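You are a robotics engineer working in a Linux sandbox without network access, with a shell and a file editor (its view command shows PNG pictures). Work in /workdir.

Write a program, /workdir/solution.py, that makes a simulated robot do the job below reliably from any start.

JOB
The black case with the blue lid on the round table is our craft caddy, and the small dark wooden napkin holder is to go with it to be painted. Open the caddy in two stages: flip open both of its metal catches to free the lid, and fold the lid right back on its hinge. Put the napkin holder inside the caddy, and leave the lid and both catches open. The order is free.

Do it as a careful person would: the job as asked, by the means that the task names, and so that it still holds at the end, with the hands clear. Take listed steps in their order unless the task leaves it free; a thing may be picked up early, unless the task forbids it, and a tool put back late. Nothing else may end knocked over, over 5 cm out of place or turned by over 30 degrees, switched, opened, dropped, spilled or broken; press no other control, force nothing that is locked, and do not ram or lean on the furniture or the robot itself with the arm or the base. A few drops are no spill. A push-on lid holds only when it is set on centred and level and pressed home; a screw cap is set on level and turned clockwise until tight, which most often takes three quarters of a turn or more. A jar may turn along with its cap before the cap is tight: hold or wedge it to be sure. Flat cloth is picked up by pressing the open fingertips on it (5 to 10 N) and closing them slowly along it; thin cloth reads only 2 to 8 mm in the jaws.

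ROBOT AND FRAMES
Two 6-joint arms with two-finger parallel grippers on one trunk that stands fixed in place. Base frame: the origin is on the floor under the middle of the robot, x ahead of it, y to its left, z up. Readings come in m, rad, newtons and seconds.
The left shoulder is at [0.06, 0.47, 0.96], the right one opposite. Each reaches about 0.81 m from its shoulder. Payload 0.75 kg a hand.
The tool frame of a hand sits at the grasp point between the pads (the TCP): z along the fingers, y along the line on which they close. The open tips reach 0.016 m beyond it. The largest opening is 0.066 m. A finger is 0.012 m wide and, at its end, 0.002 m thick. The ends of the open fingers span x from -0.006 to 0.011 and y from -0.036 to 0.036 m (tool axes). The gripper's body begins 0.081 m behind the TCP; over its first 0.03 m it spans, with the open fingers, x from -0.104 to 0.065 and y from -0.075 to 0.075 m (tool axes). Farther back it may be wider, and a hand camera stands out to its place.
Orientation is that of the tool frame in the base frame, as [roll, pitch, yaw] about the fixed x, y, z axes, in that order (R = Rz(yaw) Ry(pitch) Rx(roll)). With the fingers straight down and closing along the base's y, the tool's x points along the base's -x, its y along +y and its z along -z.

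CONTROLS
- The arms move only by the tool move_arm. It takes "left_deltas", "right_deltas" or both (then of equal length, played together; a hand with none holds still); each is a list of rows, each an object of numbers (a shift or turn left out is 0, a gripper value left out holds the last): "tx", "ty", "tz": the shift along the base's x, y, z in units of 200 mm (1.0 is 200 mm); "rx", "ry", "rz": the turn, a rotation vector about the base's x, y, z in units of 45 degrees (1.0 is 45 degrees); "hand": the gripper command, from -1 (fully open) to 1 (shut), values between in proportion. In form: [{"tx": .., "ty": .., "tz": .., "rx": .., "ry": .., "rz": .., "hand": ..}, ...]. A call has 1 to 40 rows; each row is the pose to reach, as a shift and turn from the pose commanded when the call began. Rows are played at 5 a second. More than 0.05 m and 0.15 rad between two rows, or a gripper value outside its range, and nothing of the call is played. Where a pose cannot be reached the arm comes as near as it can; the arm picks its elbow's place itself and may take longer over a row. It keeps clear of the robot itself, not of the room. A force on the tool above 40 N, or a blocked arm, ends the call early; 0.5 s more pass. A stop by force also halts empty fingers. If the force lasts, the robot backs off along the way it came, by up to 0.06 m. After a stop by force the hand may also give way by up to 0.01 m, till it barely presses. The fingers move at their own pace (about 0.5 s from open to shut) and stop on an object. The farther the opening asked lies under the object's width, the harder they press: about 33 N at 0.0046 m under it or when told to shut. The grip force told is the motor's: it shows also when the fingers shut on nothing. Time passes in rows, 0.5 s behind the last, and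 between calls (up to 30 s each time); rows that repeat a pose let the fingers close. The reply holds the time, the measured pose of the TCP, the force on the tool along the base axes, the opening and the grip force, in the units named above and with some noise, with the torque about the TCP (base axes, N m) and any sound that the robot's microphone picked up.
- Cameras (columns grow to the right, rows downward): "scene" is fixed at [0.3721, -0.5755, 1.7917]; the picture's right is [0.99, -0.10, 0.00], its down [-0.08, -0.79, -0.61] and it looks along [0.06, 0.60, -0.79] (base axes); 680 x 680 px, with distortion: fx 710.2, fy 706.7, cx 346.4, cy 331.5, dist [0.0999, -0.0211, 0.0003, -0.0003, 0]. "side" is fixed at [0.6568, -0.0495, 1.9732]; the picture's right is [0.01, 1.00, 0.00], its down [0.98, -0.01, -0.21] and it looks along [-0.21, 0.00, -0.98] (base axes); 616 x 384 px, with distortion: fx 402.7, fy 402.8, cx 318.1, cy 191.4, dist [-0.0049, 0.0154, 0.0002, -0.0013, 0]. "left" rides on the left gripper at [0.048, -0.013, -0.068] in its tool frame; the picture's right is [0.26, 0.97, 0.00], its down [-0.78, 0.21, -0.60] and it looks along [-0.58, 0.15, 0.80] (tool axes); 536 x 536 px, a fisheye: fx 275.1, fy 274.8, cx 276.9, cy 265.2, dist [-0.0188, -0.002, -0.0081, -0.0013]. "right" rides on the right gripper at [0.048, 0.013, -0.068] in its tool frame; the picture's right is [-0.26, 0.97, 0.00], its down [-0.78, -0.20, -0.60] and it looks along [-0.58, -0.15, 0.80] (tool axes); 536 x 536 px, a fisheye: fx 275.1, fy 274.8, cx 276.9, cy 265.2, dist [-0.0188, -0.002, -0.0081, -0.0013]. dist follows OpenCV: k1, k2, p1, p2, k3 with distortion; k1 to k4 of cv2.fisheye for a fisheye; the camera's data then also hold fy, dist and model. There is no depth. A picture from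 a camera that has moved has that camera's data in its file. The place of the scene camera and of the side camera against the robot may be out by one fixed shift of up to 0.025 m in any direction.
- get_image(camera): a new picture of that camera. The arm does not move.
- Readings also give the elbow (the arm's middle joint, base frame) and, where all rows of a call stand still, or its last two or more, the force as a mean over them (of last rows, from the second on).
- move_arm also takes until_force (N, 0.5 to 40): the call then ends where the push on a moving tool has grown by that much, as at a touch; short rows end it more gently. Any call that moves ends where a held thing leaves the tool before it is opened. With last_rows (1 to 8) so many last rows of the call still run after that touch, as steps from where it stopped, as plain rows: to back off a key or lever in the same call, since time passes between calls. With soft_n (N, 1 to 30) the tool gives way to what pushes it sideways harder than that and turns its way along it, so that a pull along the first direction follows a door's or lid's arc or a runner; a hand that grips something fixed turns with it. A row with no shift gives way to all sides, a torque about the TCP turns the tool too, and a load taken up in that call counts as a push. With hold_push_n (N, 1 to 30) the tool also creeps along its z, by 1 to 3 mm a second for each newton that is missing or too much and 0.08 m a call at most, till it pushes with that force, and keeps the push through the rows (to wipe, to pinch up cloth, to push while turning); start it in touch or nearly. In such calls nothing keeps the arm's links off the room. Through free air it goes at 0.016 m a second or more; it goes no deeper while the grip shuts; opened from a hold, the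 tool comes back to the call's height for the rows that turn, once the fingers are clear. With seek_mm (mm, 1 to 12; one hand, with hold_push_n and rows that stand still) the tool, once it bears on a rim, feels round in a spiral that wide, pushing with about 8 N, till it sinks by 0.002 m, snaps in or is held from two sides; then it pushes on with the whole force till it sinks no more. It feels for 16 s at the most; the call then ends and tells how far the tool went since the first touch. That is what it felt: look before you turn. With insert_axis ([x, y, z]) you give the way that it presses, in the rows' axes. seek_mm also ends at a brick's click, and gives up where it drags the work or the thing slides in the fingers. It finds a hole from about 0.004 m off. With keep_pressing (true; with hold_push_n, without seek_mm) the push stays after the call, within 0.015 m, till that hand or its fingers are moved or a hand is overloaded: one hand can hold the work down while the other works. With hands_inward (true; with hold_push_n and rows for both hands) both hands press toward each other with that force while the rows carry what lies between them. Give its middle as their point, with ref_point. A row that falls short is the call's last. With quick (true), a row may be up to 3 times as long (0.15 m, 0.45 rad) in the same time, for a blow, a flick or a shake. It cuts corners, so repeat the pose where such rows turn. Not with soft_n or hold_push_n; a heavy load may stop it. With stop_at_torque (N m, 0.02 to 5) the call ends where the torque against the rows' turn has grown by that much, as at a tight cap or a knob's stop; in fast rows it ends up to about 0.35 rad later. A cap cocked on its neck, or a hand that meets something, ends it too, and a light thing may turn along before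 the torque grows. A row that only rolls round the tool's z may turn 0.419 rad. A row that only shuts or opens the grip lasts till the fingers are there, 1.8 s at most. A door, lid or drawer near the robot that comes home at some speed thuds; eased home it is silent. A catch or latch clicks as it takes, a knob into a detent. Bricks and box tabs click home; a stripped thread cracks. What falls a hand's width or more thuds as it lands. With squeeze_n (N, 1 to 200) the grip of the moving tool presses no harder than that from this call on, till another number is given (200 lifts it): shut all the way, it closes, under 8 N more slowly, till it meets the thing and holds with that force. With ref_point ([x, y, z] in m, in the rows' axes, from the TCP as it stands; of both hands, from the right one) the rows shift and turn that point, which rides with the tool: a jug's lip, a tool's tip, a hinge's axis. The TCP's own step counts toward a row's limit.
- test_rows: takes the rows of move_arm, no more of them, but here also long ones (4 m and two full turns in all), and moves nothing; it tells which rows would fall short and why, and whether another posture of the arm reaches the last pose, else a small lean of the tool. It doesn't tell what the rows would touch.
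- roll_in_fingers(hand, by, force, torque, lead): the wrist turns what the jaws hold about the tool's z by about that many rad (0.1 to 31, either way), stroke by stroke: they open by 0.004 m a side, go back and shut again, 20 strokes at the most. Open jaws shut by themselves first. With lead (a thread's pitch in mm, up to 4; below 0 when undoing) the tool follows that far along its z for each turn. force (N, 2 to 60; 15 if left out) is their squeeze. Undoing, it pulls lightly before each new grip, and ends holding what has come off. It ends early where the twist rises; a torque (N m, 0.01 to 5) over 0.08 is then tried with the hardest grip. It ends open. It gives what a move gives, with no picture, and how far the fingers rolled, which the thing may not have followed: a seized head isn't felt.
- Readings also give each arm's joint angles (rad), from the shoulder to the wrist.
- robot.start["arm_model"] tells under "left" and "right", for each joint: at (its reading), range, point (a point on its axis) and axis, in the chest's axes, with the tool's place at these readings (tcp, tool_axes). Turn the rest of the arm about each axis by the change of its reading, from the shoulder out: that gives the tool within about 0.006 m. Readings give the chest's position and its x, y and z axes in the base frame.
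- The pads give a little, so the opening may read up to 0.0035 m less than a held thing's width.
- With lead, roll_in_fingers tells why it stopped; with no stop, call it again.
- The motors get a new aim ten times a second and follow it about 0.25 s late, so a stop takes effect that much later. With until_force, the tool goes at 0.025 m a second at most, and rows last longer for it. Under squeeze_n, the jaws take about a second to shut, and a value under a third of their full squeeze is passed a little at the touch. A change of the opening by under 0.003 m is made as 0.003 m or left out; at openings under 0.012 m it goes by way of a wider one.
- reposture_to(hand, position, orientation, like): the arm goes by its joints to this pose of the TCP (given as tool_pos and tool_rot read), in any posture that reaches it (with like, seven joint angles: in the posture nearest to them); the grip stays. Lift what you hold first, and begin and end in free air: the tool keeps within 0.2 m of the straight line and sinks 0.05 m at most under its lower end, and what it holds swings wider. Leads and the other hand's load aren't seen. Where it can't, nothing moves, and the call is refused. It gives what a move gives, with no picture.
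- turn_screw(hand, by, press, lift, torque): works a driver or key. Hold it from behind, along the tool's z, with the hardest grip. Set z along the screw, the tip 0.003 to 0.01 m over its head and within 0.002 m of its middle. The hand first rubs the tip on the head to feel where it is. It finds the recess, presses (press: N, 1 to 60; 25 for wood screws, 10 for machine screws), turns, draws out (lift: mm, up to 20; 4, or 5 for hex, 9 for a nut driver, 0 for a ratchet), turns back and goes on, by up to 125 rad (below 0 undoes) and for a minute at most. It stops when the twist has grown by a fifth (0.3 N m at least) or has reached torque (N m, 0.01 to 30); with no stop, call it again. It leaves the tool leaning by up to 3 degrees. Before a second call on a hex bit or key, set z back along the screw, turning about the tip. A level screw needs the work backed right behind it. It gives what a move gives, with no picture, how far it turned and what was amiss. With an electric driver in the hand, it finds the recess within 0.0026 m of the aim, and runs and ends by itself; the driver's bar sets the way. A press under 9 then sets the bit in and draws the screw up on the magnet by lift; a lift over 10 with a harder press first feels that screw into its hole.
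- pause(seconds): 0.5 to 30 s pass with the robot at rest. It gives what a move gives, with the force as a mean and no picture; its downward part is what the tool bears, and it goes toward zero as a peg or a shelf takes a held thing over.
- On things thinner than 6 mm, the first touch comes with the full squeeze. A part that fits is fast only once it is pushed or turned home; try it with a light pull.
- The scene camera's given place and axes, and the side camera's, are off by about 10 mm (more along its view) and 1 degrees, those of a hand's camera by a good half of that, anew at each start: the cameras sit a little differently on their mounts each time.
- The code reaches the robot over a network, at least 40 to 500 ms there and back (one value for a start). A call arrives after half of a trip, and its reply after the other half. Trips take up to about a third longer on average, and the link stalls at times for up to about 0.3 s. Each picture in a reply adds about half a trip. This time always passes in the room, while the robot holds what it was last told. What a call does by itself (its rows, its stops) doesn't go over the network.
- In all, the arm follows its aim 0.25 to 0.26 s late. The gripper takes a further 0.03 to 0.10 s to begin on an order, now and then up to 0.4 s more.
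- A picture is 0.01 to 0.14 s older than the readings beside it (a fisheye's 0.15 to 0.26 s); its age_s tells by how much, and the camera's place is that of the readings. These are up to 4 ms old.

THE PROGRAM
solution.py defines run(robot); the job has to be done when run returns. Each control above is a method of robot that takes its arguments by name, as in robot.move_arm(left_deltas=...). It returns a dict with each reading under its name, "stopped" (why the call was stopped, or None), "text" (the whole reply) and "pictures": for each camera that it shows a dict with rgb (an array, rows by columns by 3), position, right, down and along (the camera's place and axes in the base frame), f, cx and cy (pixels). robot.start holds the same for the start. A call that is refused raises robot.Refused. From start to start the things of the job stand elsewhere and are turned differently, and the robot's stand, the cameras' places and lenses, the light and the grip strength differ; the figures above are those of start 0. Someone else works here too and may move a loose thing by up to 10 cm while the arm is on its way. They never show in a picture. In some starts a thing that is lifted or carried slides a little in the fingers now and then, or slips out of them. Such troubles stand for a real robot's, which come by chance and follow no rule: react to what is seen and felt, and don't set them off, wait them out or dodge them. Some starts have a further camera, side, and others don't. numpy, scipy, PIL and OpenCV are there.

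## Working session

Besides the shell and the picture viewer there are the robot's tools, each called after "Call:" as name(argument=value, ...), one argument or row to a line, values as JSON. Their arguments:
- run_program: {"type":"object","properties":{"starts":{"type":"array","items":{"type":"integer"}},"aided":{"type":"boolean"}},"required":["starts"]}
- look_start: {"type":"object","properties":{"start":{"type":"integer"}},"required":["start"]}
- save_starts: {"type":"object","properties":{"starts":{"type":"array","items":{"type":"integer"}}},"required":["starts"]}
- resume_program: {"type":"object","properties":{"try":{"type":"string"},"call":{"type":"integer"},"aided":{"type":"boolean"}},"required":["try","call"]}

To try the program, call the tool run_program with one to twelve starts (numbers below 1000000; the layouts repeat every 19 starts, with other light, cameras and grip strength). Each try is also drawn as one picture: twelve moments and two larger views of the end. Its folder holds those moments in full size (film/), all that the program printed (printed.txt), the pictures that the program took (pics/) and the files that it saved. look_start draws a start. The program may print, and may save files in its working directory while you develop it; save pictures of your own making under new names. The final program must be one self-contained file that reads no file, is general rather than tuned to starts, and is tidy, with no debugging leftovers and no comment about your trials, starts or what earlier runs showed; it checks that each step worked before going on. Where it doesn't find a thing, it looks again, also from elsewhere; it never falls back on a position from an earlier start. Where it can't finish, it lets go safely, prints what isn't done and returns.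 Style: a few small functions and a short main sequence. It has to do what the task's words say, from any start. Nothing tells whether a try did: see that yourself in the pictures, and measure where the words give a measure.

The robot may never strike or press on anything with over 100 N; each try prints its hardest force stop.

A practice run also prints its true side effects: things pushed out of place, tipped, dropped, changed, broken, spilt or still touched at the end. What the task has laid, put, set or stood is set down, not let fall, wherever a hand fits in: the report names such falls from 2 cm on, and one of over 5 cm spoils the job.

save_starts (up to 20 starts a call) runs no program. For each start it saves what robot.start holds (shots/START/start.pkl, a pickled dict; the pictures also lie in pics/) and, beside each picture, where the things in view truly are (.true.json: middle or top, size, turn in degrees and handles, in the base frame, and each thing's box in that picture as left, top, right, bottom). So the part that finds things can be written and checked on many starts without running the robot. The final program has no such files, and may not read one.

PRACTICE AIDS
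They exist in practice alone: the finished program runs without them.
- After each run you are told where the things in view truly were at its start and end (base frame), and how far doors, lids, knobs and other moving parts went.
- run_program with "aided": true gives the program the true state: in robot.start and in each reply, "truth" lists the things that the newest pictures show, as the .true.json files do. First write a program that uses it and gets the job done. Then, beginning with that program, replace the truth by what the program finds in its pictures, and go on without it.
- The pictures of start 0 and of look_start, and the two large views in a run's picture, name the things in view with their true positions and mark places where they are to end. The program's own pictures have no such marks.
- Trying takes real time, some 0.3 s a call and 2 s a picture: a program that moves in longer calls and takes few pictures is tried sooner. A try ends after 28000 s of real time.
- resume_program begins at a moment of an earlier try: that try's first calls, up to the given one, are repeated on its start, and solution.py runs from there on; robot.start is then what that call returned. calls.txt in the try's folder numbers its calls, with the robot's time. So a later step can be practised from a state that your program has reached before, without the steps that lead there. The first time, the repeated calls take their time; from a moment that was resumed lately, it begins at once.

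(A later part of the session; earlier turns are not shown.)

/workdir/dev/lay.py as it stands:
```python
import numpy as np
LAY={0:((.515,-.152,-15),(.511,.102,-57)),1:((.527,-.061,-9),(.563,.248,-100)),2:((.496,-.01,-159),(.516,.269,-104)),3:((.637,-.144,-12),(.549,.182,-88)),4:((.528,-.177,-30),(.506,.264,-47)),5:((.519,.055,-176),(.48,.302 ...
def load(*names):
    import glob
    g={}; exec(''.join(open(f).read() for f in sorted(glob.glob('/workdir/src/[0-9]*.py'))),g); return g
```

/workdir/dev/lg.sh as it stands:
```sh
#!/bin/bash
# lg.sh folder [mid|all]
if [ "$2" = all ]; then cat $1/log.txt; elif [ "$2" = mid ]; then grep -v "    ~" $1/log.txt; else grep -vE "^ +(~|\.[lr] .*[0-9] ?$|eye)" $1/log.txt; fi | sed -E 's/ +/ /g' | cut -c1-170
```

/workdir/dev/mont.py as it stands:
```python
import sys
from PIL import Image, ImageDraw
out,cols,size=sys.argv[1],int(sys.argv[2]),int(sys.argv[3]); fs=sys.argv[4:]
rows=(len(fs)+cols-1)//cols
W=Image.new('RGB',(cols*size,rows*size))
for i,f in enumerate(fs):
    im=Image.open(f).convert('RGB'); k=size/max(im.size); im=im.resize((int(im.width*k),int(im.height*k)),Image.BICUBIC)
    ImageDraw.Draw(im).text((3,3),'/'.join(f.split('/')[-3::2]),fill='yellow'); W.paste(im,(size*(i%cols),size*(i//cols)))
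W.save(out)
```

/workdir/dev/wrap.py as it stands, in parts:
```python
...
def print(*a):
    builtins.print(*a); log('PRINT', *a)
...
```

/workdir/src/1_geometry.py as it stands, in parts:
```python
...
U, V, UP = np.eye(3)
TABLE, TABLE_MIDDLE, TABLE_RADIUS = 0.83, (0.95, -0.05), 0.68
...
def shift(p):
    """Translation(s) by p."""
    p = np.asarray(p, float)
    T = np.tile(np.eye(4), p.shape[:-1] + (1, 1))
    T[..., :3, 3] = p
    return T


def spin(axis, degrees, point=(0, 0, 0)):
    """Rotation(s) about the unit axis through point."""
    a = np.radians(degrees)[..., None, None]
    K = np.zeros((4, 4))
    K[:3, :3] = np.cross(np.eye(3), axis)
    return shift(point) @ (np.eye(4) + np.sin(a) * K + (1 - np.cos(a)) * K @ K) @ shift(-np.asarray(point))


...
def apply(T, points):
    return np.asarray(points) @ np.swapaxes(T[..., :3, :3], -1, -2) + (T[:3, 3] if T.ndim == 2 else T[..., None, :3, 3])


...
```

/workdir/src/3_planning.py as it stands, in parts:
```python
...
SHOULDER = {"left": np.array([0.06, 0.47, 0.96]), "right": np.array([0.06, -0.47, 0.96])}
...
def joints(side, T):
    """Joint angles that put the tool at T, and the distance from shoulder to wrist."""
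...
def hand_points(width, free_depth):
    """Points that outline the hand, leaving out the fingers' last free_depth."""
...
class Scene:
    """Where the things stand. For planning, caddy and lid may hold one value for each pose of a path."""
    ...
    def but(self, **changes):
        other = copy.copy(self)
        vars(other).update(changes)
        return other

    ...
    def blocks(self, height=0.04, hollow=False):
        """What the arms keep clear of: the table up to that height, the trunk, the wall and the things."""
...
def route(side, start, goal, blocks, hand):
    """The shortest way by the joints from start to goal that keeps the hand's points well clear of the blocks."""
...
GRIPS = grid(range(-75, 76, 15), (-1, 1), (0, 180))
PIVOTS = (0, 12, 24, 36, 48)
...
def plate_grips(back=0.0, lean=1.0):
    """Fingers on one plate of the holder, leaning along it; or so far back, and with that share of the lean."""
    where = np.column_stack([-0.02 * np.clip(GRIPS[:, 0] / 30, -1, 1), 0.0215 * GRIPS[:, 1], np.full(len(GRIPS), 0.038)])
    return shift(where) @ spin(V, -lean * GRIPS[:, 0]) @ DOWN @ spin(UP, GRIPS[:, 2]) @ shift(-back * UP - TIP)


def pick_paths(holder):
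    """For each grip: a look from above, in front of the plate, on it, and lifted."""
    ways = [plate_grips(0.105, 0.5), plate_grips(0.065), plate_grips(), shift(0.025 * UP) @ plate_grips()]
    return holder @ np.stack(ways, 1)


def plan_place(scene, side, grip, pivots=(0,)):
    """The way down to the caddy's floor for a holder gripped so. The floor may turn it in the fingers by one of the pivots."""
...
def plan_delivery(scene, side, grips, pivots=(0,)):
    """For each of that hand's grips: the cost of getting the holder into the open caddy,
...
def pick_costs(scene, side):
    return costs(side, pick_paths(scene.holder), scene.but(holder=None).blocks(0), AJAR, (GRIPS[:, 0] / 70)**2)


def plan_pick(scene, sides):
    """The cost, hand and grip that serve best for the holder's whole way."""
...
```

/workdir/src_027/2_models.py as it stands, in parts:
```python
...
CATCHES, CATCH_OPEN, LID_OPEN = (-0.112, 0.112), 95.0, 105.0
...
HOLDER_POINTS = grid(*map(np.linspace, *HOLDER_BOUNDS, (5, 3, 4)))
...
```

```bash
cd /workdir && dev/lg.sh runs/028_start36 mid | grep -v "pick " | sed -n '/== open_lid/,$p' | cut -c1-150 | head -90
```

```text
== open_lid #100 0
 track m0.58 (0.471,0.048,-171) away 123 TRUE 95 95 -0 too[0.472, 0.055, 0.891]-172.0/0 nap[0.491, 0.253, 0.867]178.0/0
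 holder m0.89 (0.486,0.246,-2) z0.830 TRUE 95 95 -0 too[0.472, 0.055, 0.891]-172.0/0 nap[0.491, 0.253, 0.867]178.0/0
== slide_caddy #102
 plan the caddy's handle right cost 2.2 z [-0.64 -0.21 -0.74] d0.559
 .l #103 n13 tip[ 124 -447 454] F[ 4 -4 2] w65.9 d0.516 
 .r #104 n21 tip[ 88 16 246] F[ -8 -18 -6] w65.9 d0.544 
 register r #106 m0.89 new[ 0 -2 1][ 0.2 -0.3 -0.1] z[-0.4 -0.1 0.2 -0.2 0.9 -0.4]
 .r #107 n3 tip[ 56 10 211] F[-10 -19 -5] w50.0 d0.550 
 .r #108 n2 tip[ 59 7 212] F[ -9 -21 -8] w50.0 d0.551 
 .r #109 n6 tip[ 32 -4 189] F[-14 -18 -1] w50.0 d0.561 
 pressed 4 above 5.8 tip[ 32 -4 189] F[-14 -18 -1];
 .r #110 n3 tip[ 30 -3 186] F[ -6 -10 2] w22.3 d0.560 
 .r #111 n16 tip[-48 62 187] F[-22 -14 -5] w22.3 d0.563 
 .r #112 n3 tip[-47 59 191] F[-2 -1 0] w50.0 d0.564 
 .r #113 n4 tip[-13 82 236] F[18 17 4] w50.4 d0.548 
 track m0.90 (0.557,0.005,-158) away 32 TRUE 95 95 -0 too[0.558, 0.011, 0.891]-158.0/0 nap[0.491, 0.253, 0.867]178.0/0
 plan the lid right cost 2.1 z [-0.64 -0.16 -0.75] d0.568
 .r #115 n5 tip[ 75 11 241] F[ 2 1 -8] w50.4 d0.549 
 .r #116 n7 tip[ 83 11 252] F[ 8 6 -3] w65.9 d0.551 
 register r #118 m0.80 new[ 1 1 -2][ 0.2 0.1 -0.1] z[-0.5 -0.1 0.3 -0.2 0.8 -0.4]
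== swing_by_handle #118
 .r #119 n4 tip[ 53 6 209] F[-16 -16 -6] w50.0 d0.558 
 .r #120 n2 tip[ 52 5 213] F[-4 -6 -7] w50.0 d0.559 
 .r #121 n6 tip[ 28 -2 186] F[-18 -18 -2] w50.0 d0.568 
 pressed 4 above 3.2 tip[ 28 -2 186] F[-18 -18 -2];
 .r #122 n3 tip[ 27 0 184] F[0 1 7] w22.3 d0.569 
 .r #123 n18 tip[ 29 156 246] F[1 1 8] w22.1 d0.493 
 .r #124 n3 tip[ 28 161 238] F[-1 -1 5] w44.7 d0.493 
 .r #125 n10 tip[ 61 228 206] F[19 4 -6] w44.9 d0.474 
 .r #126 n5 tip[ 97 283 202] F[18 1 -6] w44.9 d0.461 
 .r #127 n27 tip[440 332 456] F[ 3 -3 0] w65.9 d0.521 
 lid 105.0 TRUE 95 95 105 too[0.557, 0.004, 0.891]-157.0/0 nap[0.491, 0.253, 0.867]178.0/0
 track m0.75 (0.557,-0.001,-157) away 34 TRUE 95 95 105 too[0.557, 0.004, 0.891]-157.0/0 nap[0.491, 0.253, 0.867]178.0/0
 track m0.74 (0.557,-0.001,-157) away 34 TRUE 95 95 105 too[0.557, 0.004, 0.891]-157.0/0 nap[0.491, 0.253, 0.867]178.0/0
 holder m0.89 (0.486,0.246,-2) z0.830 TRUE 95 95 105 too[0.557, 0.004, 0.891]-157.0/0 nap[0.491, 0.253, 0.867]178.0/0
== pick_holder #131
 .l #132 n31 tip[ 31 -261 134] F[ 2 -1 7] w65.9 d0.414 
 nearby #133 m0.90 [ 5.6 -3.8 0. ] [-0. -0.2 0.1] TRUE 95 95 105 too[0.557, 0.004, 0.891]-157.0/0 nap[0.491, 0.253, 0.867]178.0/0
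 .l #134 n5 tip[ 30 -256 81] F[ 1 -1 6] w39.9 d0.331 
 .l #135 n4 tip[ -1 -244 49] F[-10 6 5] w39.9 d0.344 
 .l #136 n4 tip[ -11 -239 39] F[-10 7 4] w22.1 d0.351 
 .l #137 n3 tip[ -11 -238 39] F[-9 8 3] w6.3 d0.352 
 .l #138 n3 tip[ -9 -237 62] F[ 3 0 -10] w6.3 d0.356 
 held #139 m0.87 tilt 1 tip [-18 -21 37] was [-20 -21 38] turn 1 [490 241 893] [0.49, 0.253, 0.891]178.0/0
== hand_over #139
 > heard: thud, thud
PRINT Setback: the napkin holder slipped out of the fingers.
 track m0.64 (0.554,-0.002,-156) away 37 TRUE 95 94 105 too[0.555, 0.002, 0.891]-156.0/0 nap[0.321, 0.613, 0.039]11.0/89
 holder m0.24 (0.386,0.214,138) z0.830 TRUE 95 94 105 too[0.555, 0.002, 0.891]-156.0/0 nap[0.314, 0.61, 0.025]5.0/90
 holder m0.28 (0.401,0.289,3) z0.830 TRUE 95 94 105 too[0.555, 0.002, 0.891]-156.0/0 nap[0.314, 0.61, 0.025]5.0/90
 > left hand out of reach, approached as far as the arm can: row 7 (row 7: joint 6 at its end (1 is at the shoulder); short by 0.005 m and 0.087 rad)
 .l #144 n33 tip[ -31 -213 448] F[-1 -5 -7] w0.0 d0.446 short
 .l #145 n27 tip[-109 -269 292] F[-14 6 -9] w0.0 d0.496 
 .l #147 n25 tip[-104 -275 145] F[-15 1 -3] w65.9 d0.522 
 holder m0.17 (0.327,0.173,28) z0.830 TRUE 95 94 105 too[0.555, 0.002, 0.891]-156.0/0 nap[0.314, 0.61, 0.025]5.0/90
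 .l #149 n21 tip[ 27 -91 140] F[4 0 6] w65.9 d0.522 
 holder m0.00 None TRUE 95 94 105 too[0.555, 0.002, 0.891]-156.0/0 nap[0.314, 0.61, 0.025]5.0/90
 .l #151 n22 tip[ 61 -543 456] F[ 6 -2 10] w65.9 d0.516 
 .r #152 n21 tip[207 334 135] F[ 1 -2 7] w65.9 d0.408 
 holder m0.11 (0.630,-0.523,135) z0.830 TRUE 95 94 105 too[0.555, 0.002, 0.891]-156.0/0 nap[0.314, 0.61, 0.025]5.0/90
PRINT Setback: the napkin holder is not to be seen.
 track m0.73 (0.554,-0.003,-156) away 37 TRUE 95 94 105 too[0.555, 0.002, 0.891]-156.0/0 nap[0.314, 0.61, 0.025]5.0/90
 holder m0.30 (0.536,0.352,76) z0.830 TRUE 95 94 105 too[0.555, 0.002, 0.891]-156.0/0 nap[0.314, 0.61, 0.025]5.0/90
 holder m0.31 (0.433,-0.575,57) z0.830 TRUE 95 94 105 too[0.555, 0.002, 0.891]-156.0/0 nap[0.314, 0.61, 0.025]5.0/90
 .r #157 n21 tip[439 318 450] F[ 2 -1 -9] w65.9 d0.520 
 .l #158 n21 tip[-102 -275 145] F[-17 4 -3] w65.9 d0.522 
 holder m0.25 (0.618,0.362,89) z0.830 TRUE 95 94 105 too[0.555, 0.002, 0.891]-156.0/0 nap[0.314, 0.61, 0.025]5.0/90
 .l #160 n21 tip[ 26 -92 143] F[ 2 -1 6] w65.9 d0.524 
 holder m0.00 None TRUE 95 94 105 too[0.555, 0.002, 0.891]-156.0/0 nap[0.314, 0.61, 0.025]5.0/90
 .l #162 n22 tip[ 57 -544 455] F[ 6 -1 9] w65.9 d0.515 
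 .r #163 n21 tip[211 333 138] F[1 0 7] w65.9 d0.407 
 holder m0.21 (0.606,-0.545,76) z0.831 TRUE 95 94 105 too[0.555, 0.002, 0.891]-156.0/0 nap[0.314, 0.61, 0.025]5.0/90
PRINT Setback: the napkin holder is not to be seen.
 track m0.73 (0.554,-0.003,-156) away 37 TRUE 95 94 105 too[0.555, 0.002, 0.891]-156.0/0 nap[0.314, 0.61, 0.025]5.0/90
 holder m0.36 (0.541,0.363,76) z0.830 TRUE 95 94 105 too[0.555, 0.002, 0.891]-156.0/0 nap[0.314, 0.61, 0.025]5.0/90
 holder m0.41 (0.447,-0.553,49) z0.830 TRUE 95 94 105 too[0.555, 0.002, 0.891]-156.0/0 nap[0.314, 0.61, 0.025]5.0/90
 .r #168 n22 tip[443 313 455] F[ 3 -2 -9] w65.9 d0.521 
 .l #169 n21 tip[-102 -274 146] F[-16 3 -1] w65.9 d0.522 
 holder m0.16 (0.324,0.171,28) z0.833 TRUE 95 94 105 too[0.555, 0.002, 0.891]-156.0/0 nap[0.314, 0.61, 0.025]5.0/90
 .l #171 n21 tip[ 26 -91 141] F[-4 3 3] w65.9 d0.523 
 holder m0.00 None TRUE 95 94 105 too[0.555, 0.002, 0.891]-156.0/0 nap[0.314, 0.61, 0.025]5.0/90
 .l #173 n22 tip[ 57 -545 455] F[ 5 -3 4] w65.9 d0.516 
 .r #174 n21 tip[210 333 138] F[1 1 6] w65.9 d0.409 
 holder m0.12 (0.375,-0.398,16) z0.830 TRUE 95 94 105 too[0.555, 0.002, 0.891]-156.0/0 nap[0.314, 0.61, 0.025]5.0/90
PRINT Setback: the napkin holder is not to be seen.
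 track m0.75 (0.554,-0.003,-156) away 37 TRUE 95 94 105 too[0.555, 0.002, 0.891]-156.0/0 nap[0.314, 0.61, 0.025]5.0/90
 holder m0.30 (0.516,0.336,-4) z0.830 TRUE 95 94 105 too[0.555, 0.002, 0.891]-156.0/0 nap[0.314, 0.61, 0.025]5.0/90
 holder m0.29 (0.445,-0.552,54) z0.830 TRUE 95 94 105 too[0.555, 0.002, 0.891]-156.0/0 nap[0.314, 0.61, 0.025]5.0/90
 .r #179 n22 tip[443 312 455] F[ 2 2 -11] w65.9 d0.521 
```

```bash
cd /workdir && grep -B12 -A4 "== hand_over" runs/028_start36/log.txt | grep -E "pick|route|heard"; grep "pick " runs/028_start36/log.txt | tail -1; sed -n 138,146p runs/028_start36/calls.txt | cut -c1-200; ls runs/028_start36/film; for s in 56 57 60 61 62 63 64; do echo "--- $s"; dev/lg.sh runs/028_start$s | grep -v "pick " | sed -n '/== pick_holder/,$p' | sed -E 's/TRUE.*nap/nap/' | grep -v -E "track|==|plan" | cut -c1-130; done
```

```text
    ~route l legs 4 gap min 24 ends 24 38
     > heard: thud, thud
  pick 9.6 left [ 45.  -1. 180.]
138 271.1 s move_arm
139 271.2 s get_image
140 278.8 s move_arm
141 278.8 s get_image
142 279.2 s get_image
143 279.4 s get_image
144 281.6 s move_arm
145 287.6 s move_arm
146 288.6 s reposture_to
00_0s.png
01_40s.png
02_85s.png
03_121s.png
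04_159s.png
05_254s.png
06_279s.png
07_331s.png
08_363s.png
09_390s.png
10_443s.png
11_474s.png
--- 56
 nearby #116 m0.91 [-10.7 -2.1 4.3] [-0.8 2.4 0.3] nap[0.475, 0.3, 0.867]103.0/0
 held #123 m0.86 tilt 1 tip [ 9 21 39] was [20 21 38] turn 1 [477 309 892] [0.472, 0.305, 0.889]103.0/1
 held #125 m0.84 tilt 0 tip [10 21 38] was [ 9 21 39] turn 0 [ 420 -5 1036] [0.419, -0.004, 1.031]90.0/2
 nearby #127 m0.86 [ 1.4 3.5 -9.3] [ 1.1 -1.1 -1. ] nap[0.419, -0.004, 1.031]89.0/2
 held #134 m0.83 tilt 2 tip [-20 -22 37] was [-20 -21 38] turn 1 [ 417 -4 1027] [0.42, -0.004, 1.029]89.0/2
 held #139 m0.81 tilt 1 tip [-20 -22 37] was [-20 -22 37] turn 1 [ 649 -59 1019] [0.653, -0.063, 1.021]15.0/1
 register r #140 m0.59 new[24 -1 -3][-0.1 0. 0.1] z[-0.1 0.2 0. 0.7 -0. -1.2]
 pressed 5 above -6.4 tip[-52 15 35] F[-1 1 9];
 held #146 m0.78 tilt 1 tip [-20 -22 37] was [-20 -22 37] turn 1 [652 -58 865] [0.633, -0.06, 0.871]15.0/0
END nap[0.633, -0.06, 0.871]15.0/0 cpu 55s
--- 57
 nearby #81 m0.82 [ 4.8 -2.2 -6. ] [ 3.3 -2.9 0.9] nap[0.511, 0.102, 0.867]-57.0/0
 held #87 m0.79 tilt 4 tip [ 30 -21 35] was [ 20 -22 38] turn 1 [514 100 889] [0.513, 0.102, 0.891]-57.0/1
 held #90 m0.80 tilt 5 tip [ 29 -21 36] was [ 30 -21 35] turn 5 [ 362 -81 1122] [0.353, -0.091, 1.131]-61.0/3
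 nearby #92 m0.81 [-13.4 6.2 6.9] [-1.6 3.6 -1. ] nap[0.353, -0.091, 1.131]-61.0/3
 held #99 m0.71 tilt 3 tip [-19 22 40] was [-20 22 38] turn 0 [ 362 -96 1128] [0.353, -0.091, 1.13]-61.0/3
 held #105 m0.78 tilt 0 tip [-19 22 40] was [-19 22 40] turn 0 [ 601 -182 1017] [0.592, -0.178, 1.018]165.0/1
 register r #106 m0.69 new[16 1 -4][-0.3 0.1 0.1] z[-0.6 0.1 -0.1 0.7 -3.2 -0.4]
 pressed 5 above -4.9 tip[58 3 39] F[-2 0 8];
 held #111 m0.84 tilt 0 tip [-19 22 40] was [-19 22 40] turn 0 [ 604 -183 867] [0.579, -0.18, 0.872]164.0/0
END nap[0.58, -0.179, 0.871]165.0/0 cpu 24s
--- 60
 nearby #100 m0.76 [0.7 1.6 4.4] [ 1.3 2.3 -0.4] nap[0.549, 0.182, 0.867]-88.0/0
 held #106 m0.82 tilt 2 tip [16 22 35] was [20 21 38] turn 1 [547 186 894] [0.542, 0.182, 0.888]-88.0/1
 held #109 m0.74 tilt 7 tip [15 22 37] was [16 22 35] turn 7 [ 417 -81 1031] [0.414, -0.088, 1.031]-61.0/7
PRINT Setback: the napkin holder has slid in the fingers.
 held #111 m0.75 tilt 7 tip [15 22 37] was [15 22 37] turn 0 [ 417 -81 1031] [0.414, -0.088, 1.031]-61.0/7
 held #113 m0.68 tilt 1 tip [15 22 37] was [15 22 37] turn 0 [ 421 -79 1035] [0.417, -0.086, 1.035]-60.0/2
 nearby #115 m0.83 [-10.8 3.8 -2. ] [-1.5 1.1 -2. ] nap[0.417, -0.086, 1.035]-60.0/2
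 held #123 m0.67 tilt 2 tip [-19 21 37] was [-20 21 38] turn 0 [ 422 -91 1033] [0.418, -0.085, 1.034]-60.0/2
 held #129 m0.82 tilt 7 tip [-19 22 38] was [-19 21 37] turn 7 [ 695 -181 1015] [0.693, -0.174, 1.016]-179.0/7
PRINT Setback: the napkin holder has slid in the fingers.
 held #131 m0.82 tilt 7 tip [-19 22 38] was [-19 22 38] turn 0 [ 695 -181 1015] [0.693, -0.174, 1.016]-179.0/7
 held #134 m0.80 tilt 12 tip [-19 22 38] was [-19 22 38] turn 0 [ 670 -174 1030] [0.667, -0.168, 1.031]-178.0/12
 register r #135 m0.66 new[3 1 1][-0.1 -0. -0.3] z[-0.7 0.2 -0.5 0.8 -1.1 2.2]
 pressed 5 above 4.4 tip[28 18 47] F[0 0 7];
 held #139 m0.83 tilt 4 tip [-19 22 38] was [-19 22 38] turn 7 [ 672 -172 875] [0.667, -0.166, 0.875]-178.0/4
END nap[0.67, -0.166, 0.871]-178.0/0 cpu 61s
--- 61
 nearby #76 m0.79 [-8.2 -4.6 -5.8] [-1.1 -2.3 -1.6] nap[0.506, 0.264, 0.867]-47.0/0
 held #82 m0.78 tilt 1 tip [27 22 35] was [20 22 38] turn 1 [507 263 886] [0.512, 0.27, 0.891]-46.0/1
 held #84 m0.76 tilt 1 tip [26 22 35] was [27 22 35] turn 0 [ 418 -80 1034] [0.419, -0.079, 1.038]-61.0/1
 nearby #86 m0.78 [14.2 0.9 3.9] [ 1.3 1.6 -0. ] nap[0.42, -0.079, 1.038]-61.0/1
 held #94 m0.70 tilt 1 tip [-19 22 38] was [-20 22 38] turn 0 [ 411 -68 1037] [0.42, -0.079, 1.037]-60.0/1
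 held #100 m0.81 tilt 1 tip [-19 22 38] was [-19 22 38] turn 0 [ 597 -193 1014] [0.607, -0.208, 1.014]164.0/1
 register r #101 m0.66 new[ 8 -5 -1][-0.3 0. -0. ] z[-0.1 0.3 -0.2 2.8 1.5 2.3]
 pressed 5 above -2.2 tip[52 19 39] F[-6 -5 5];
 held #105 m0.85 tilt 0 tip [-18 22 38] was [-19 22 38] turn 1 [ 600 -193 869] [0.603, -0.203, 0.872]164.0/0
END nap[0.603, -0.202, 0.871]164.0/0 cpu 27s
--- 62
 nearby #113 m0.79 [15.8 -2.5 -2.7] [ 0.8 0. -0.5] nap[0.48, 0.302, 0.867]37.0/0
 held #119 m0.78 tilt 1 tip [20 22 35] was [20 21 38] turn 1 [493 304 888] [0.479, 0.302, 0.89]36.0/0
 held #123 m0.66 tilt 0 tip [20 22 35] was [20 22 35] turn 0 [ 468 72 1020] [0.458, 0.072, 1.021]177.0/0
 pressed 5 above -1.5 tip[69 3 38] F[ 0 -3 9];
 held #128 m0.71 tilt 0 tip [20 22 35] was [20 22 35] turn 1 [470 71 870] [0.46, 0.071, 0.872]177.0/0
END nap[0.461, 0.069, 0.871]176.0/0 cpu 60s
--- 63
 nearby #97 m0.84 [14.8 1.6 2. ] [-1.6 -1.4 3.6] nap[0.544, 0.286, 0.867]60.0/0
 held #103 m0.81 tilt 2 tip [-17 22 37] was [-20 21 38] turn 0 [543 287 892] [0.542, 0.289, 0.889]61.0/2
 held #106 m0.72 tilt 1 tip [-17 22 37] was [-17 22 37] turn 1 [ 422 -1 1036] [0.423, 0.002, 1.038]-93.0/3
 nearby #108 m0.86 [4.8 0.3 2.6] [ 2.2 -0.9 -3.4] nap[0.423, 0.002, 1.038]-93.0/4
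 held #116 m0.83 tilt 3 tip [ 21 -22 39] was [ 20 -21 38] turn 0 [ 423 -5 1039] [0.424, 0.002, 1.037]-93.0/3
 held #122 m0.83 tilt 10 tip [ 21 -22 41] was [ 21 -22 39] turn 9 [ 633 -186 1012] [0.637, -0.178, 1.012]171.0/9
PRINT Setback: the napkin holder has slid in the fingers.
 held #124 m0.83 tilt 10 tip [ 21 -22 41] was [ 21 -22 41] turn 0 [ 633 -186 1012] [0.637, -0.178, 1.012]171.0/9
 held #127 m0.75 tilt 0 tip [ 21 -22 41] was [ 21 -22 41] turn 0 [ 659 -237 1021] [0.663, -0.229, 1.021]155.0/1
 pressed 5 above 0.1 tip[26 17 45] F[4 5 8];
 held #133 m0.80 tilt 0 tip [ 21 -22 41] was [ 21 -22 41] turn 0 [ 664 -239 872] [0.669, -0.231, 0.872]155.0/1
END nap[0.668, -0.231, 0.871]155.0/0 cpu 75s
--- 64
 nearby #104 m0.77 [-3.2 10.8 -0.9] [ 0.7 -0.3 0.6] nap[0.569, 0.132, 0.867]-155.0/0
 held #110 m0.84 tilt 1 tip [-19 21 35] was [-20 22 38] turn 0 [569 135 888] [0.568, 0.134, 0.888]-155.0/1
 held #113 m0.83 tilt 0 tip [-19 21 35] was [-19 21 35] turn 0 [ 421 -80 1033] [0.42, -0.081, 1.036]91.0/0
 nearby #115 m0.82 [ 5.9 10.7 0.7] [ 0.2 -0.6 0.2] nap[0.42, -0.081, 1.036]91.0/0
 held #122 m0.80 tilt 0 tip [19 21 38] was [20 22 38] turn 0 [ 432 -86 1033] [0.421, -0.08, 1.034]91.0/0
 held #128 m0.78 tilt 0 tip [19 21 38] was [19 21 38] turn 0 [ 676 -299 1025] [0.667, -0.294, 1.027]-6.0/1
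 pressed 5 above -1.9 tip[-27 14 40] F[2 1 9];
 held #134 m0.78 tilt 0 tip [19 21 38] was [19 21 38] turn 1 [ 675 -297 870] [0.667, -0.293, 0.871]-5.0/0
END nap[0.668, -0.292, 0.871]-5.0/0 cpu 55s
```

```bash
cd /workdir/dev && cat > q2.py <<'E'
from lay import *; G=load(); globals().update(G)
np.set_printoptions(precision=0,suppress=True,linewidth=200)
P=lambda t:shift([t[0],t[1],TABLE])@spin(UP,float(t[2]))
t=Scene(); t.caddy=P((0.557,-0.001,-157)); t.holder=P((0.486,0.246,-2)); t.lid=LID_OPEN; t.catches=dict.fromkeys(CATCHES,95.); t.clutter=[np.array([.5,-.43,.85])]
c=pick_costs(t,'left')
for i in np.flatnonzero(c<np.inf): print(GRIPS[i],round(c[i],1),round(plan_place(t.but(holder=None),'left',plate_grips()[i]).cost,1))
print([ (tuple(GRIPS[i].astype(int).tolist()),round(float(x),1)) for i in range(len(GRIPS)) if (x:=plan_place(t.but(holder=None),'left',plate_grips()[i]).cost)<9])
c,sd,g=plan_pick(t,SHOULDER); print(c,sd,GRIPS[g])
[(c,j,stand)]=plan_delivery(t,sd,plate_grips()[[g]],PIVOTS); print(c,GRIPS[j],1000*stand[:3,3])
start=pick_paths(t.holder)[g,3]; goal=stand@plate_grips()[g]; ld=inv(plate_grips()[g])
way=route('left',start,goal,t.but(holder=None).blocks(0),np.vstack([hand_points(0,0),apply(ld,HOLDER_POINTS)]))
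for T in way[::2]: H=T@ld; print(1000*H[:3,3],round(np.degrees(np.arccos(H[2,2]))),joints('left',T)[0])
E
./py q2.py; ./py mont.py /tmp/m.png 2 600 ../runs/028_start36/film/05_254s.png ../runs/028_start36/film/06_279s.png
```

```text
[-15.   1.   0.] 4.6 inf
[-15.   1. 180.] 3.7 inf
[ 0. -1.  0.] 2.0 inf
[  0.  -1. 180.] 0.5 inf
[0. 1. 0.] 0.3 inf
[  0.   1. 180.] 0.7 inf
[15. -1.  0.] 0.0 inf
[ 15.  -1. 180.] 0.4 inf
[15.  1.  0.] 0.0 inf
[ 15.   1. 180.] 0.6 inf
[30. -1.  0.] 0.2 inf
[ 30.  -1. 180.] 0.4 inf
[30.  1.  0.] 0.2 inf
[ 30.   1. 180.] 0.6 inf
[45. -1.  0.] 0.5 inf
[ 45.  -1. 180.] 0.6 inf
[45.  1.  0.] 0.7 inf
[ 45.   1. 180.] 0.9 inf
[60. -1.  0.] 1.3 inf
[60.  1.  0.] 1.7 inf
[]
9.643054125446614 left [ 45.  -1. 180.]
9.053800500594921 [-45.  -1. 180.] [ 420.    0. 1000.]
[479. 251. 871.] 1 [-44.  20. 109.  67.  32.  84.]
[464. 262. 900.] 1 [-45.  14. 111.  62.  35.  89.]
[445. 274. 925.] 2 [-47.   8. 114.  58.  38.  94.]
[425. 286. 945.] 1 [-48.   1. 116.  54.  41.  98.]
[403. 299. 961.] 1 [-49.  -5. 118.  49.  44. 103.]
[400. 299. 973.] 0 [-49.  -6. 116.  46.  46. 107.]
[419. 286. 984.] 0 [-48.  -3. 111.  44.  46. 110.]
[438. 274. 994.] 0 [-47.   1. 105.  43.  47. 113.]
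[ 457.  262. 1003.] 0 [-45.   4. 100.  41.  48. 116.]
[ 476.  251. 1011.] 0 [-44.   8.  94.  39.  49. 119.]
[ 480.  220. 1015.] 23 [-44.  13.  85.  32.  53.  94.]
[ 471.  152. 1033.] 62 [-43.  18.  71.  17.  60.  42.]
[ 470.   86. 1071.] 76 [-42.  24.  58.   3.  68.  -9.]
[ 465.   40. 1112.] 58 [-42.  29.  44. -11.  75. -61.]
[ 442.   11. 1145.] 21 [ -41.   35.   31.  -25.   82. -113.]
[ 422.   -5. 1147.] 0 [ -41.   37.   28.  -33.   83. -136.]
[ 425.  -11. 1118.] 1 [ -41.   35.   37.  -35.   77. -132.]
[ 426.  -14. 1086.] 1 [ -41.   33.   46.  -36.   71. -127.]
[ 425.  -12. 1053.] 1 [ -41.   32.   55.  -38.   65. -123.]
[ 422.   -5. 1018.] 0 [ -41.   30.   63.  -39.   60. -118.]
```

View /tmp/m.png

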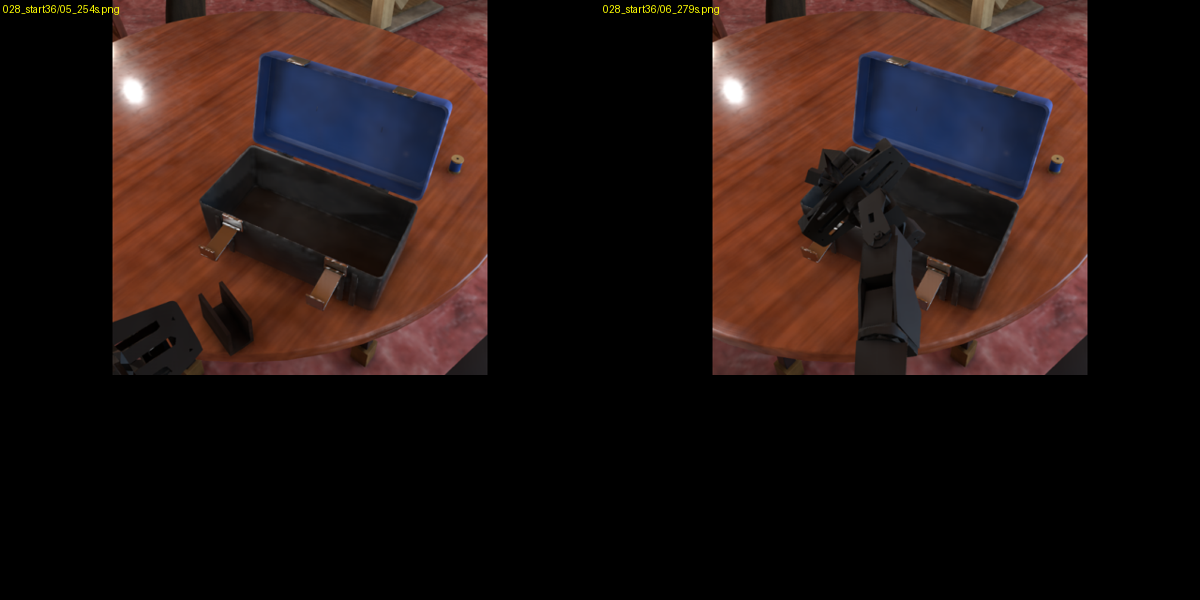

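```bash
cd /workdir/dev && ./py mont.py /tmp/m.png 4 380 ../runs/028_start56/ov140_reg.jpg ../runs/028_start57/ov106_reg.jpg ../runs/028_start60/ov135_reg.jpg ../runs/028_start61/ov101_reg.jpg; cd ..; dev/lg.sh runs/028_start62 | grep -v "pick " | sed -n '/== open_lid/,/== pick_holder/p' | sed -E 's/ nap.*//' | cut -c1-130;  dev/lg.sh runs/028_start36 mid | grep -v "pick " | grep -B16 "isn't right open" | sed -E 's/ nap.*//' | cut -c1-130; dev/lg.sh runs/028_start56 mid | grep -v "pick " | grep -B17 "stays shut" | sed -E 's/ nap.*//' | cut -c1-130
```

```text
== open_lid #68 0
 track m0.76 (0.468,0.063,-175) away 52 TRUE 95 95 -0 too[0.468, 0.069, 0.891]-176.0/0
 holder m0.87 (0.479,0.297,37) z0.830 TRUE 95 95 -0 too[0.468, 0.069, 0.891]-176.0/0
== slide_caddy #70
 plan the caddy's handle left cost 1.0 z [-0.53 0.12 -0.84] d0.538
 register l #73 m0.88 new[ 0 2 -1][ 0.1 -0.1 0.2] z[ 0.1 0.3 -0.3 -1.9 -0.2 2. ]
 pressed 4 above 2.6 tip[ 35 2 185] F[ 3 -10 16];
 track m0.84 (0.514,0.053,178) away 6 TRUE 95 95 -0 too[0.515, 0.059, 0.891]178.0/0
 plan the lid left cost inf z [ 0.64 0.76 -0.14] d0.832
PRINT Setback: the lid is out of reach.
== open_lid #84 1
 lid 0.0 TRUE 95 95 -0 too[0.515, 0.059, 0.891]178.0/0
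 track m0.84 (0.514,0.053,178) away 6 TRUE 95 95 -0 too[0.515, 0.059, 0.891]178.0/0
 holder m0.87 (0.479,0.297,37) z0.830 TRUE 95 95 -0 too[0.515, 0.059, 0.891]178.0/0
== slide_caddy #87
 plan the caddy's handle left cost 1.0 z [-0.64 0.11 -0.76] d0.531
 register l #91 m0.80 new[1 2 0][ 0.1 -0.2 0.1] z[ 0.1 0.3 -0.3 -1.9 -0.2 2.1]
 pressed 4 above 1.6 tip[ 33 3 185] F[-2 -2 11];
 track m0.84 (0.517,0.052,177) away 3 TRUE 95 95 -0 too[0.518, 0.058, 0.891]177.0/0
 plan the lid left cost 4.1 z [ 0.17 0.98 -0.14] d0.558
 register l #103 m0.55 new[12 7 2][-0.3 -1.1 0.4] z[ 0.4 0.5 -0.6 -2. -0.1 2.4]
== swing_by_fingertips #103
 lid 105.0 TRUE 95 95 105 too[0.519, 0.054, 0.891]177.0/0
 track m0.73 (0.518,0.049,177) away 1 TRUE 95 95 105 too[0.519, 0.054, 0.891]177.0/0
 track m0.75 (0.518,0.049,177) away 1 TRUE 95 95 105 too[0.519, 0.054, 0.891]177.0/0
 holder m0.87 (0.479,0.297,37) z0.830 TRUE 95 95 105 too[0.519, 0.054, 0.891]177.0/0
== pick_holder #111
 .l #38 n3 tip[ -86 -101 257] F[ 19 -20 11] w65.9 d0.575 
 track m0.60 (0.463,0.055,-173) away 133 TRUE -0 -0 -0 too[0.464, 0.062, 0.891]-173.0/0
 register l #40 m0.90 new[0 0 0][0.3 0.9 0.3] z[ 0.3 0.2 -0.2 -2. 0.5 3.1]
 catches [22.0, 0.0]
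== fold_catch #40 -0.112
 plan a catch left cost 0.7 z [-0.5 0.24 -0.83] d0.540
 .l #41 n33 tip[ -83 -139 261] F[ 17 -11 8] w65.9 d0.525 
 register l #43 m0.74 new[0 0 2][-0.2 -0.2 0.4] z[ 0.3 0.1 -0.2 -2. 0.5 3. ]
 .l #44 n4 tip[-110 -92 201] F[-15 11 -5] w0.0 d0.538 
 .l #45 n2 tip[-112 -92 200] F[-15 12 -4] w0.0 d0.538 
 .l #46 n5 tip[-111 -108 188] F[ 15 -14 7] w0.0 d0.517 
 .l #47 n6 tip[ -83 -140 261] F[ 17 -11 6] w0.0 d0.523 
 .l #48 n3 tip[ -82 -142 261] F[ 5 -3 -2] w65.9 d0.523 
 track m0.71 (0.463,0.055,-172) away 133 TRUE 0 -0 -0 too[0.464, 0.062, 0.891]-173.0/0
 register l #50 m0.71 new[ 0 -1 0][-0.1 -0.1 0.3] z[ 0.3 0.1 -0.2 -1.9 0.4 2.9]
 catches [0.0, 0.0]
PRINT Setback: a catch isn't right open.
 .r #20 n3 tip[182 -3 185] F[14 8 3] w49.8 d0.413 
 .r #21 n3 tip[221 -4 232] F[14 7 4] w49.8 d0.410 
 track m0.90 (0.495,-0.193,-140) away 146 TRUE 0 0 -0 too[0.499, -0.196, 0.891]-139.0/0
== release_catch #22 -0.112 0
 plan a catch right cost 3.2 z [-0.55 0.03 -0.83] d0.562
 .r #23 n13 tip[ 23 -31 266] F[-13 -10 -9] w49.8 d0.477 
 .r #24 n29 tip[ -82 -105 257] F[-17 -16 -10] w65.8 d0.563 
 register r #26 m0.88 new[-1 0 0][-0.1 0.3 0.1] z[-0.1 0.1 0.2 0.8 0.1 -1. ]
 .r #27 n4 tip[-116 -73 194] F[4 4 8] w0.0 d0.560 
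 .r #28 n5 tip[-116 -73 182] F[15 13 13] w0.0 d0.548 
 pressed 16 above -0.1 tip[-116 -73 182] F[15 13 13];
 .r #29 n9 tip[-117 -79 188] F[ 9 10 12] w53.8 d0.546 
 .r #30 n6 tip[ -83 -105 258] F[ -2 -3 -10] w54.7 d0.564 
 .r #31 n3 tip[ -82 -105 259] F[ 4 3 -5] w65.7 d0.563 
 track m0.83 (0.495,-0.193,-140) away 147 TRUE -0 -0 -0 too[0.498, -0.196, 0.891]-139.0/0
 register r #33 m0.87 new[0 0 0][-0. 0.1 0. ] z[-0.1 0. 0.2 0.8 0.1 -1.1]
 catches [0.0, 0.0]
PRINT Setback: a catch stays shut.
```

View /tmp/m.png

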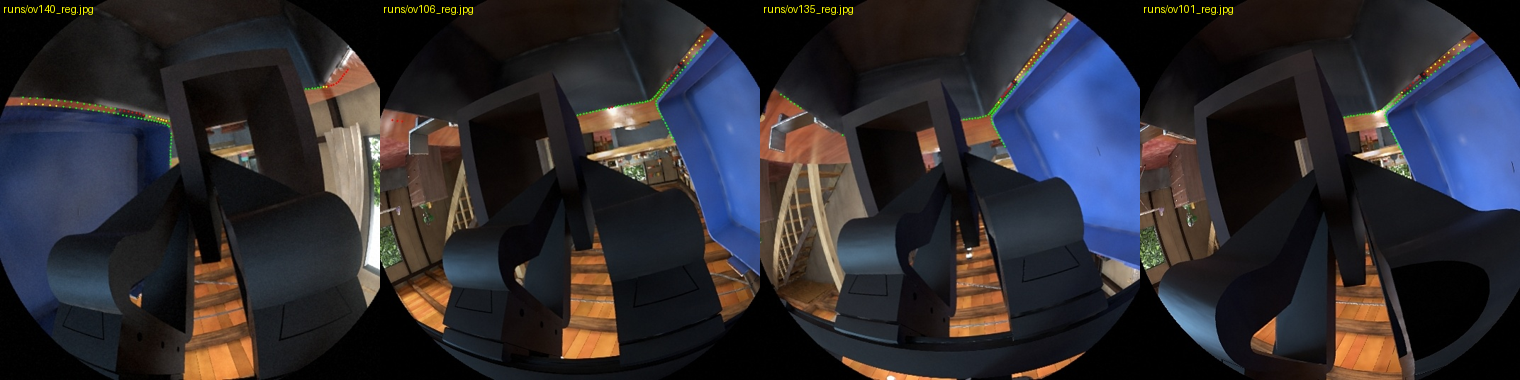

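```bash
cd /workdir; grep -c "stays shut" runs/02[2-8]*/printed.txt | awk -F: '{c[$2]++} END{for(k in c) print k, c[k]}'; cat runs/02[2-8]*/printed.txt | sort | uniq -c | sort -rn | head -20; grep -h "pressed 16" -A1 runs/02[5-8]*/log.txt | grep -v "^--" | sed -E 's/ +/ /g' | paste - - | sed -E 's/ pressed 16 above//; s/#[0-9]+ n9//; s/d0\.[0-9]+//' | awk '{print}' | head -0
```

```text
0 36
1 3
      7 Setback: the napkin holder is not to be seen.
      7 Setback: the lid isn't right back.
      7 Setback: the fingers missed the napkin holder.
      3 Setback: the napkin holder has slid in the fingers.
      3 Setback: the napkin holder doesn't get down to the ground.
      3 Setback: the hand doesn't see the caddy where it should be.
      3 Setback: a catch stays shut.
      2 Setback: the lid is out of reach.
      2 Setback: a catch isn't right open.
      2 Not done: the napkin holder is not in the caddy.
      2 Not done: the lid and the napkin holder.
      2 None every row is in reach
      1 time: 119.1
      1 right_width: 0.0078
      1 right_tool_rot: [-2.876, -0.587, 0.363]
      1 right_tool_pos: [0.3398, 0.0453, 1.0266]
      1 right_mean force: [2.64, 4.33, 2.5]
      1 right_grip_force: 0.1
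      1 right_ft_torque: [0.14, 0.03, 0.03]
      1 right_ft_force: [2.1, 4.8, 2.9]
```

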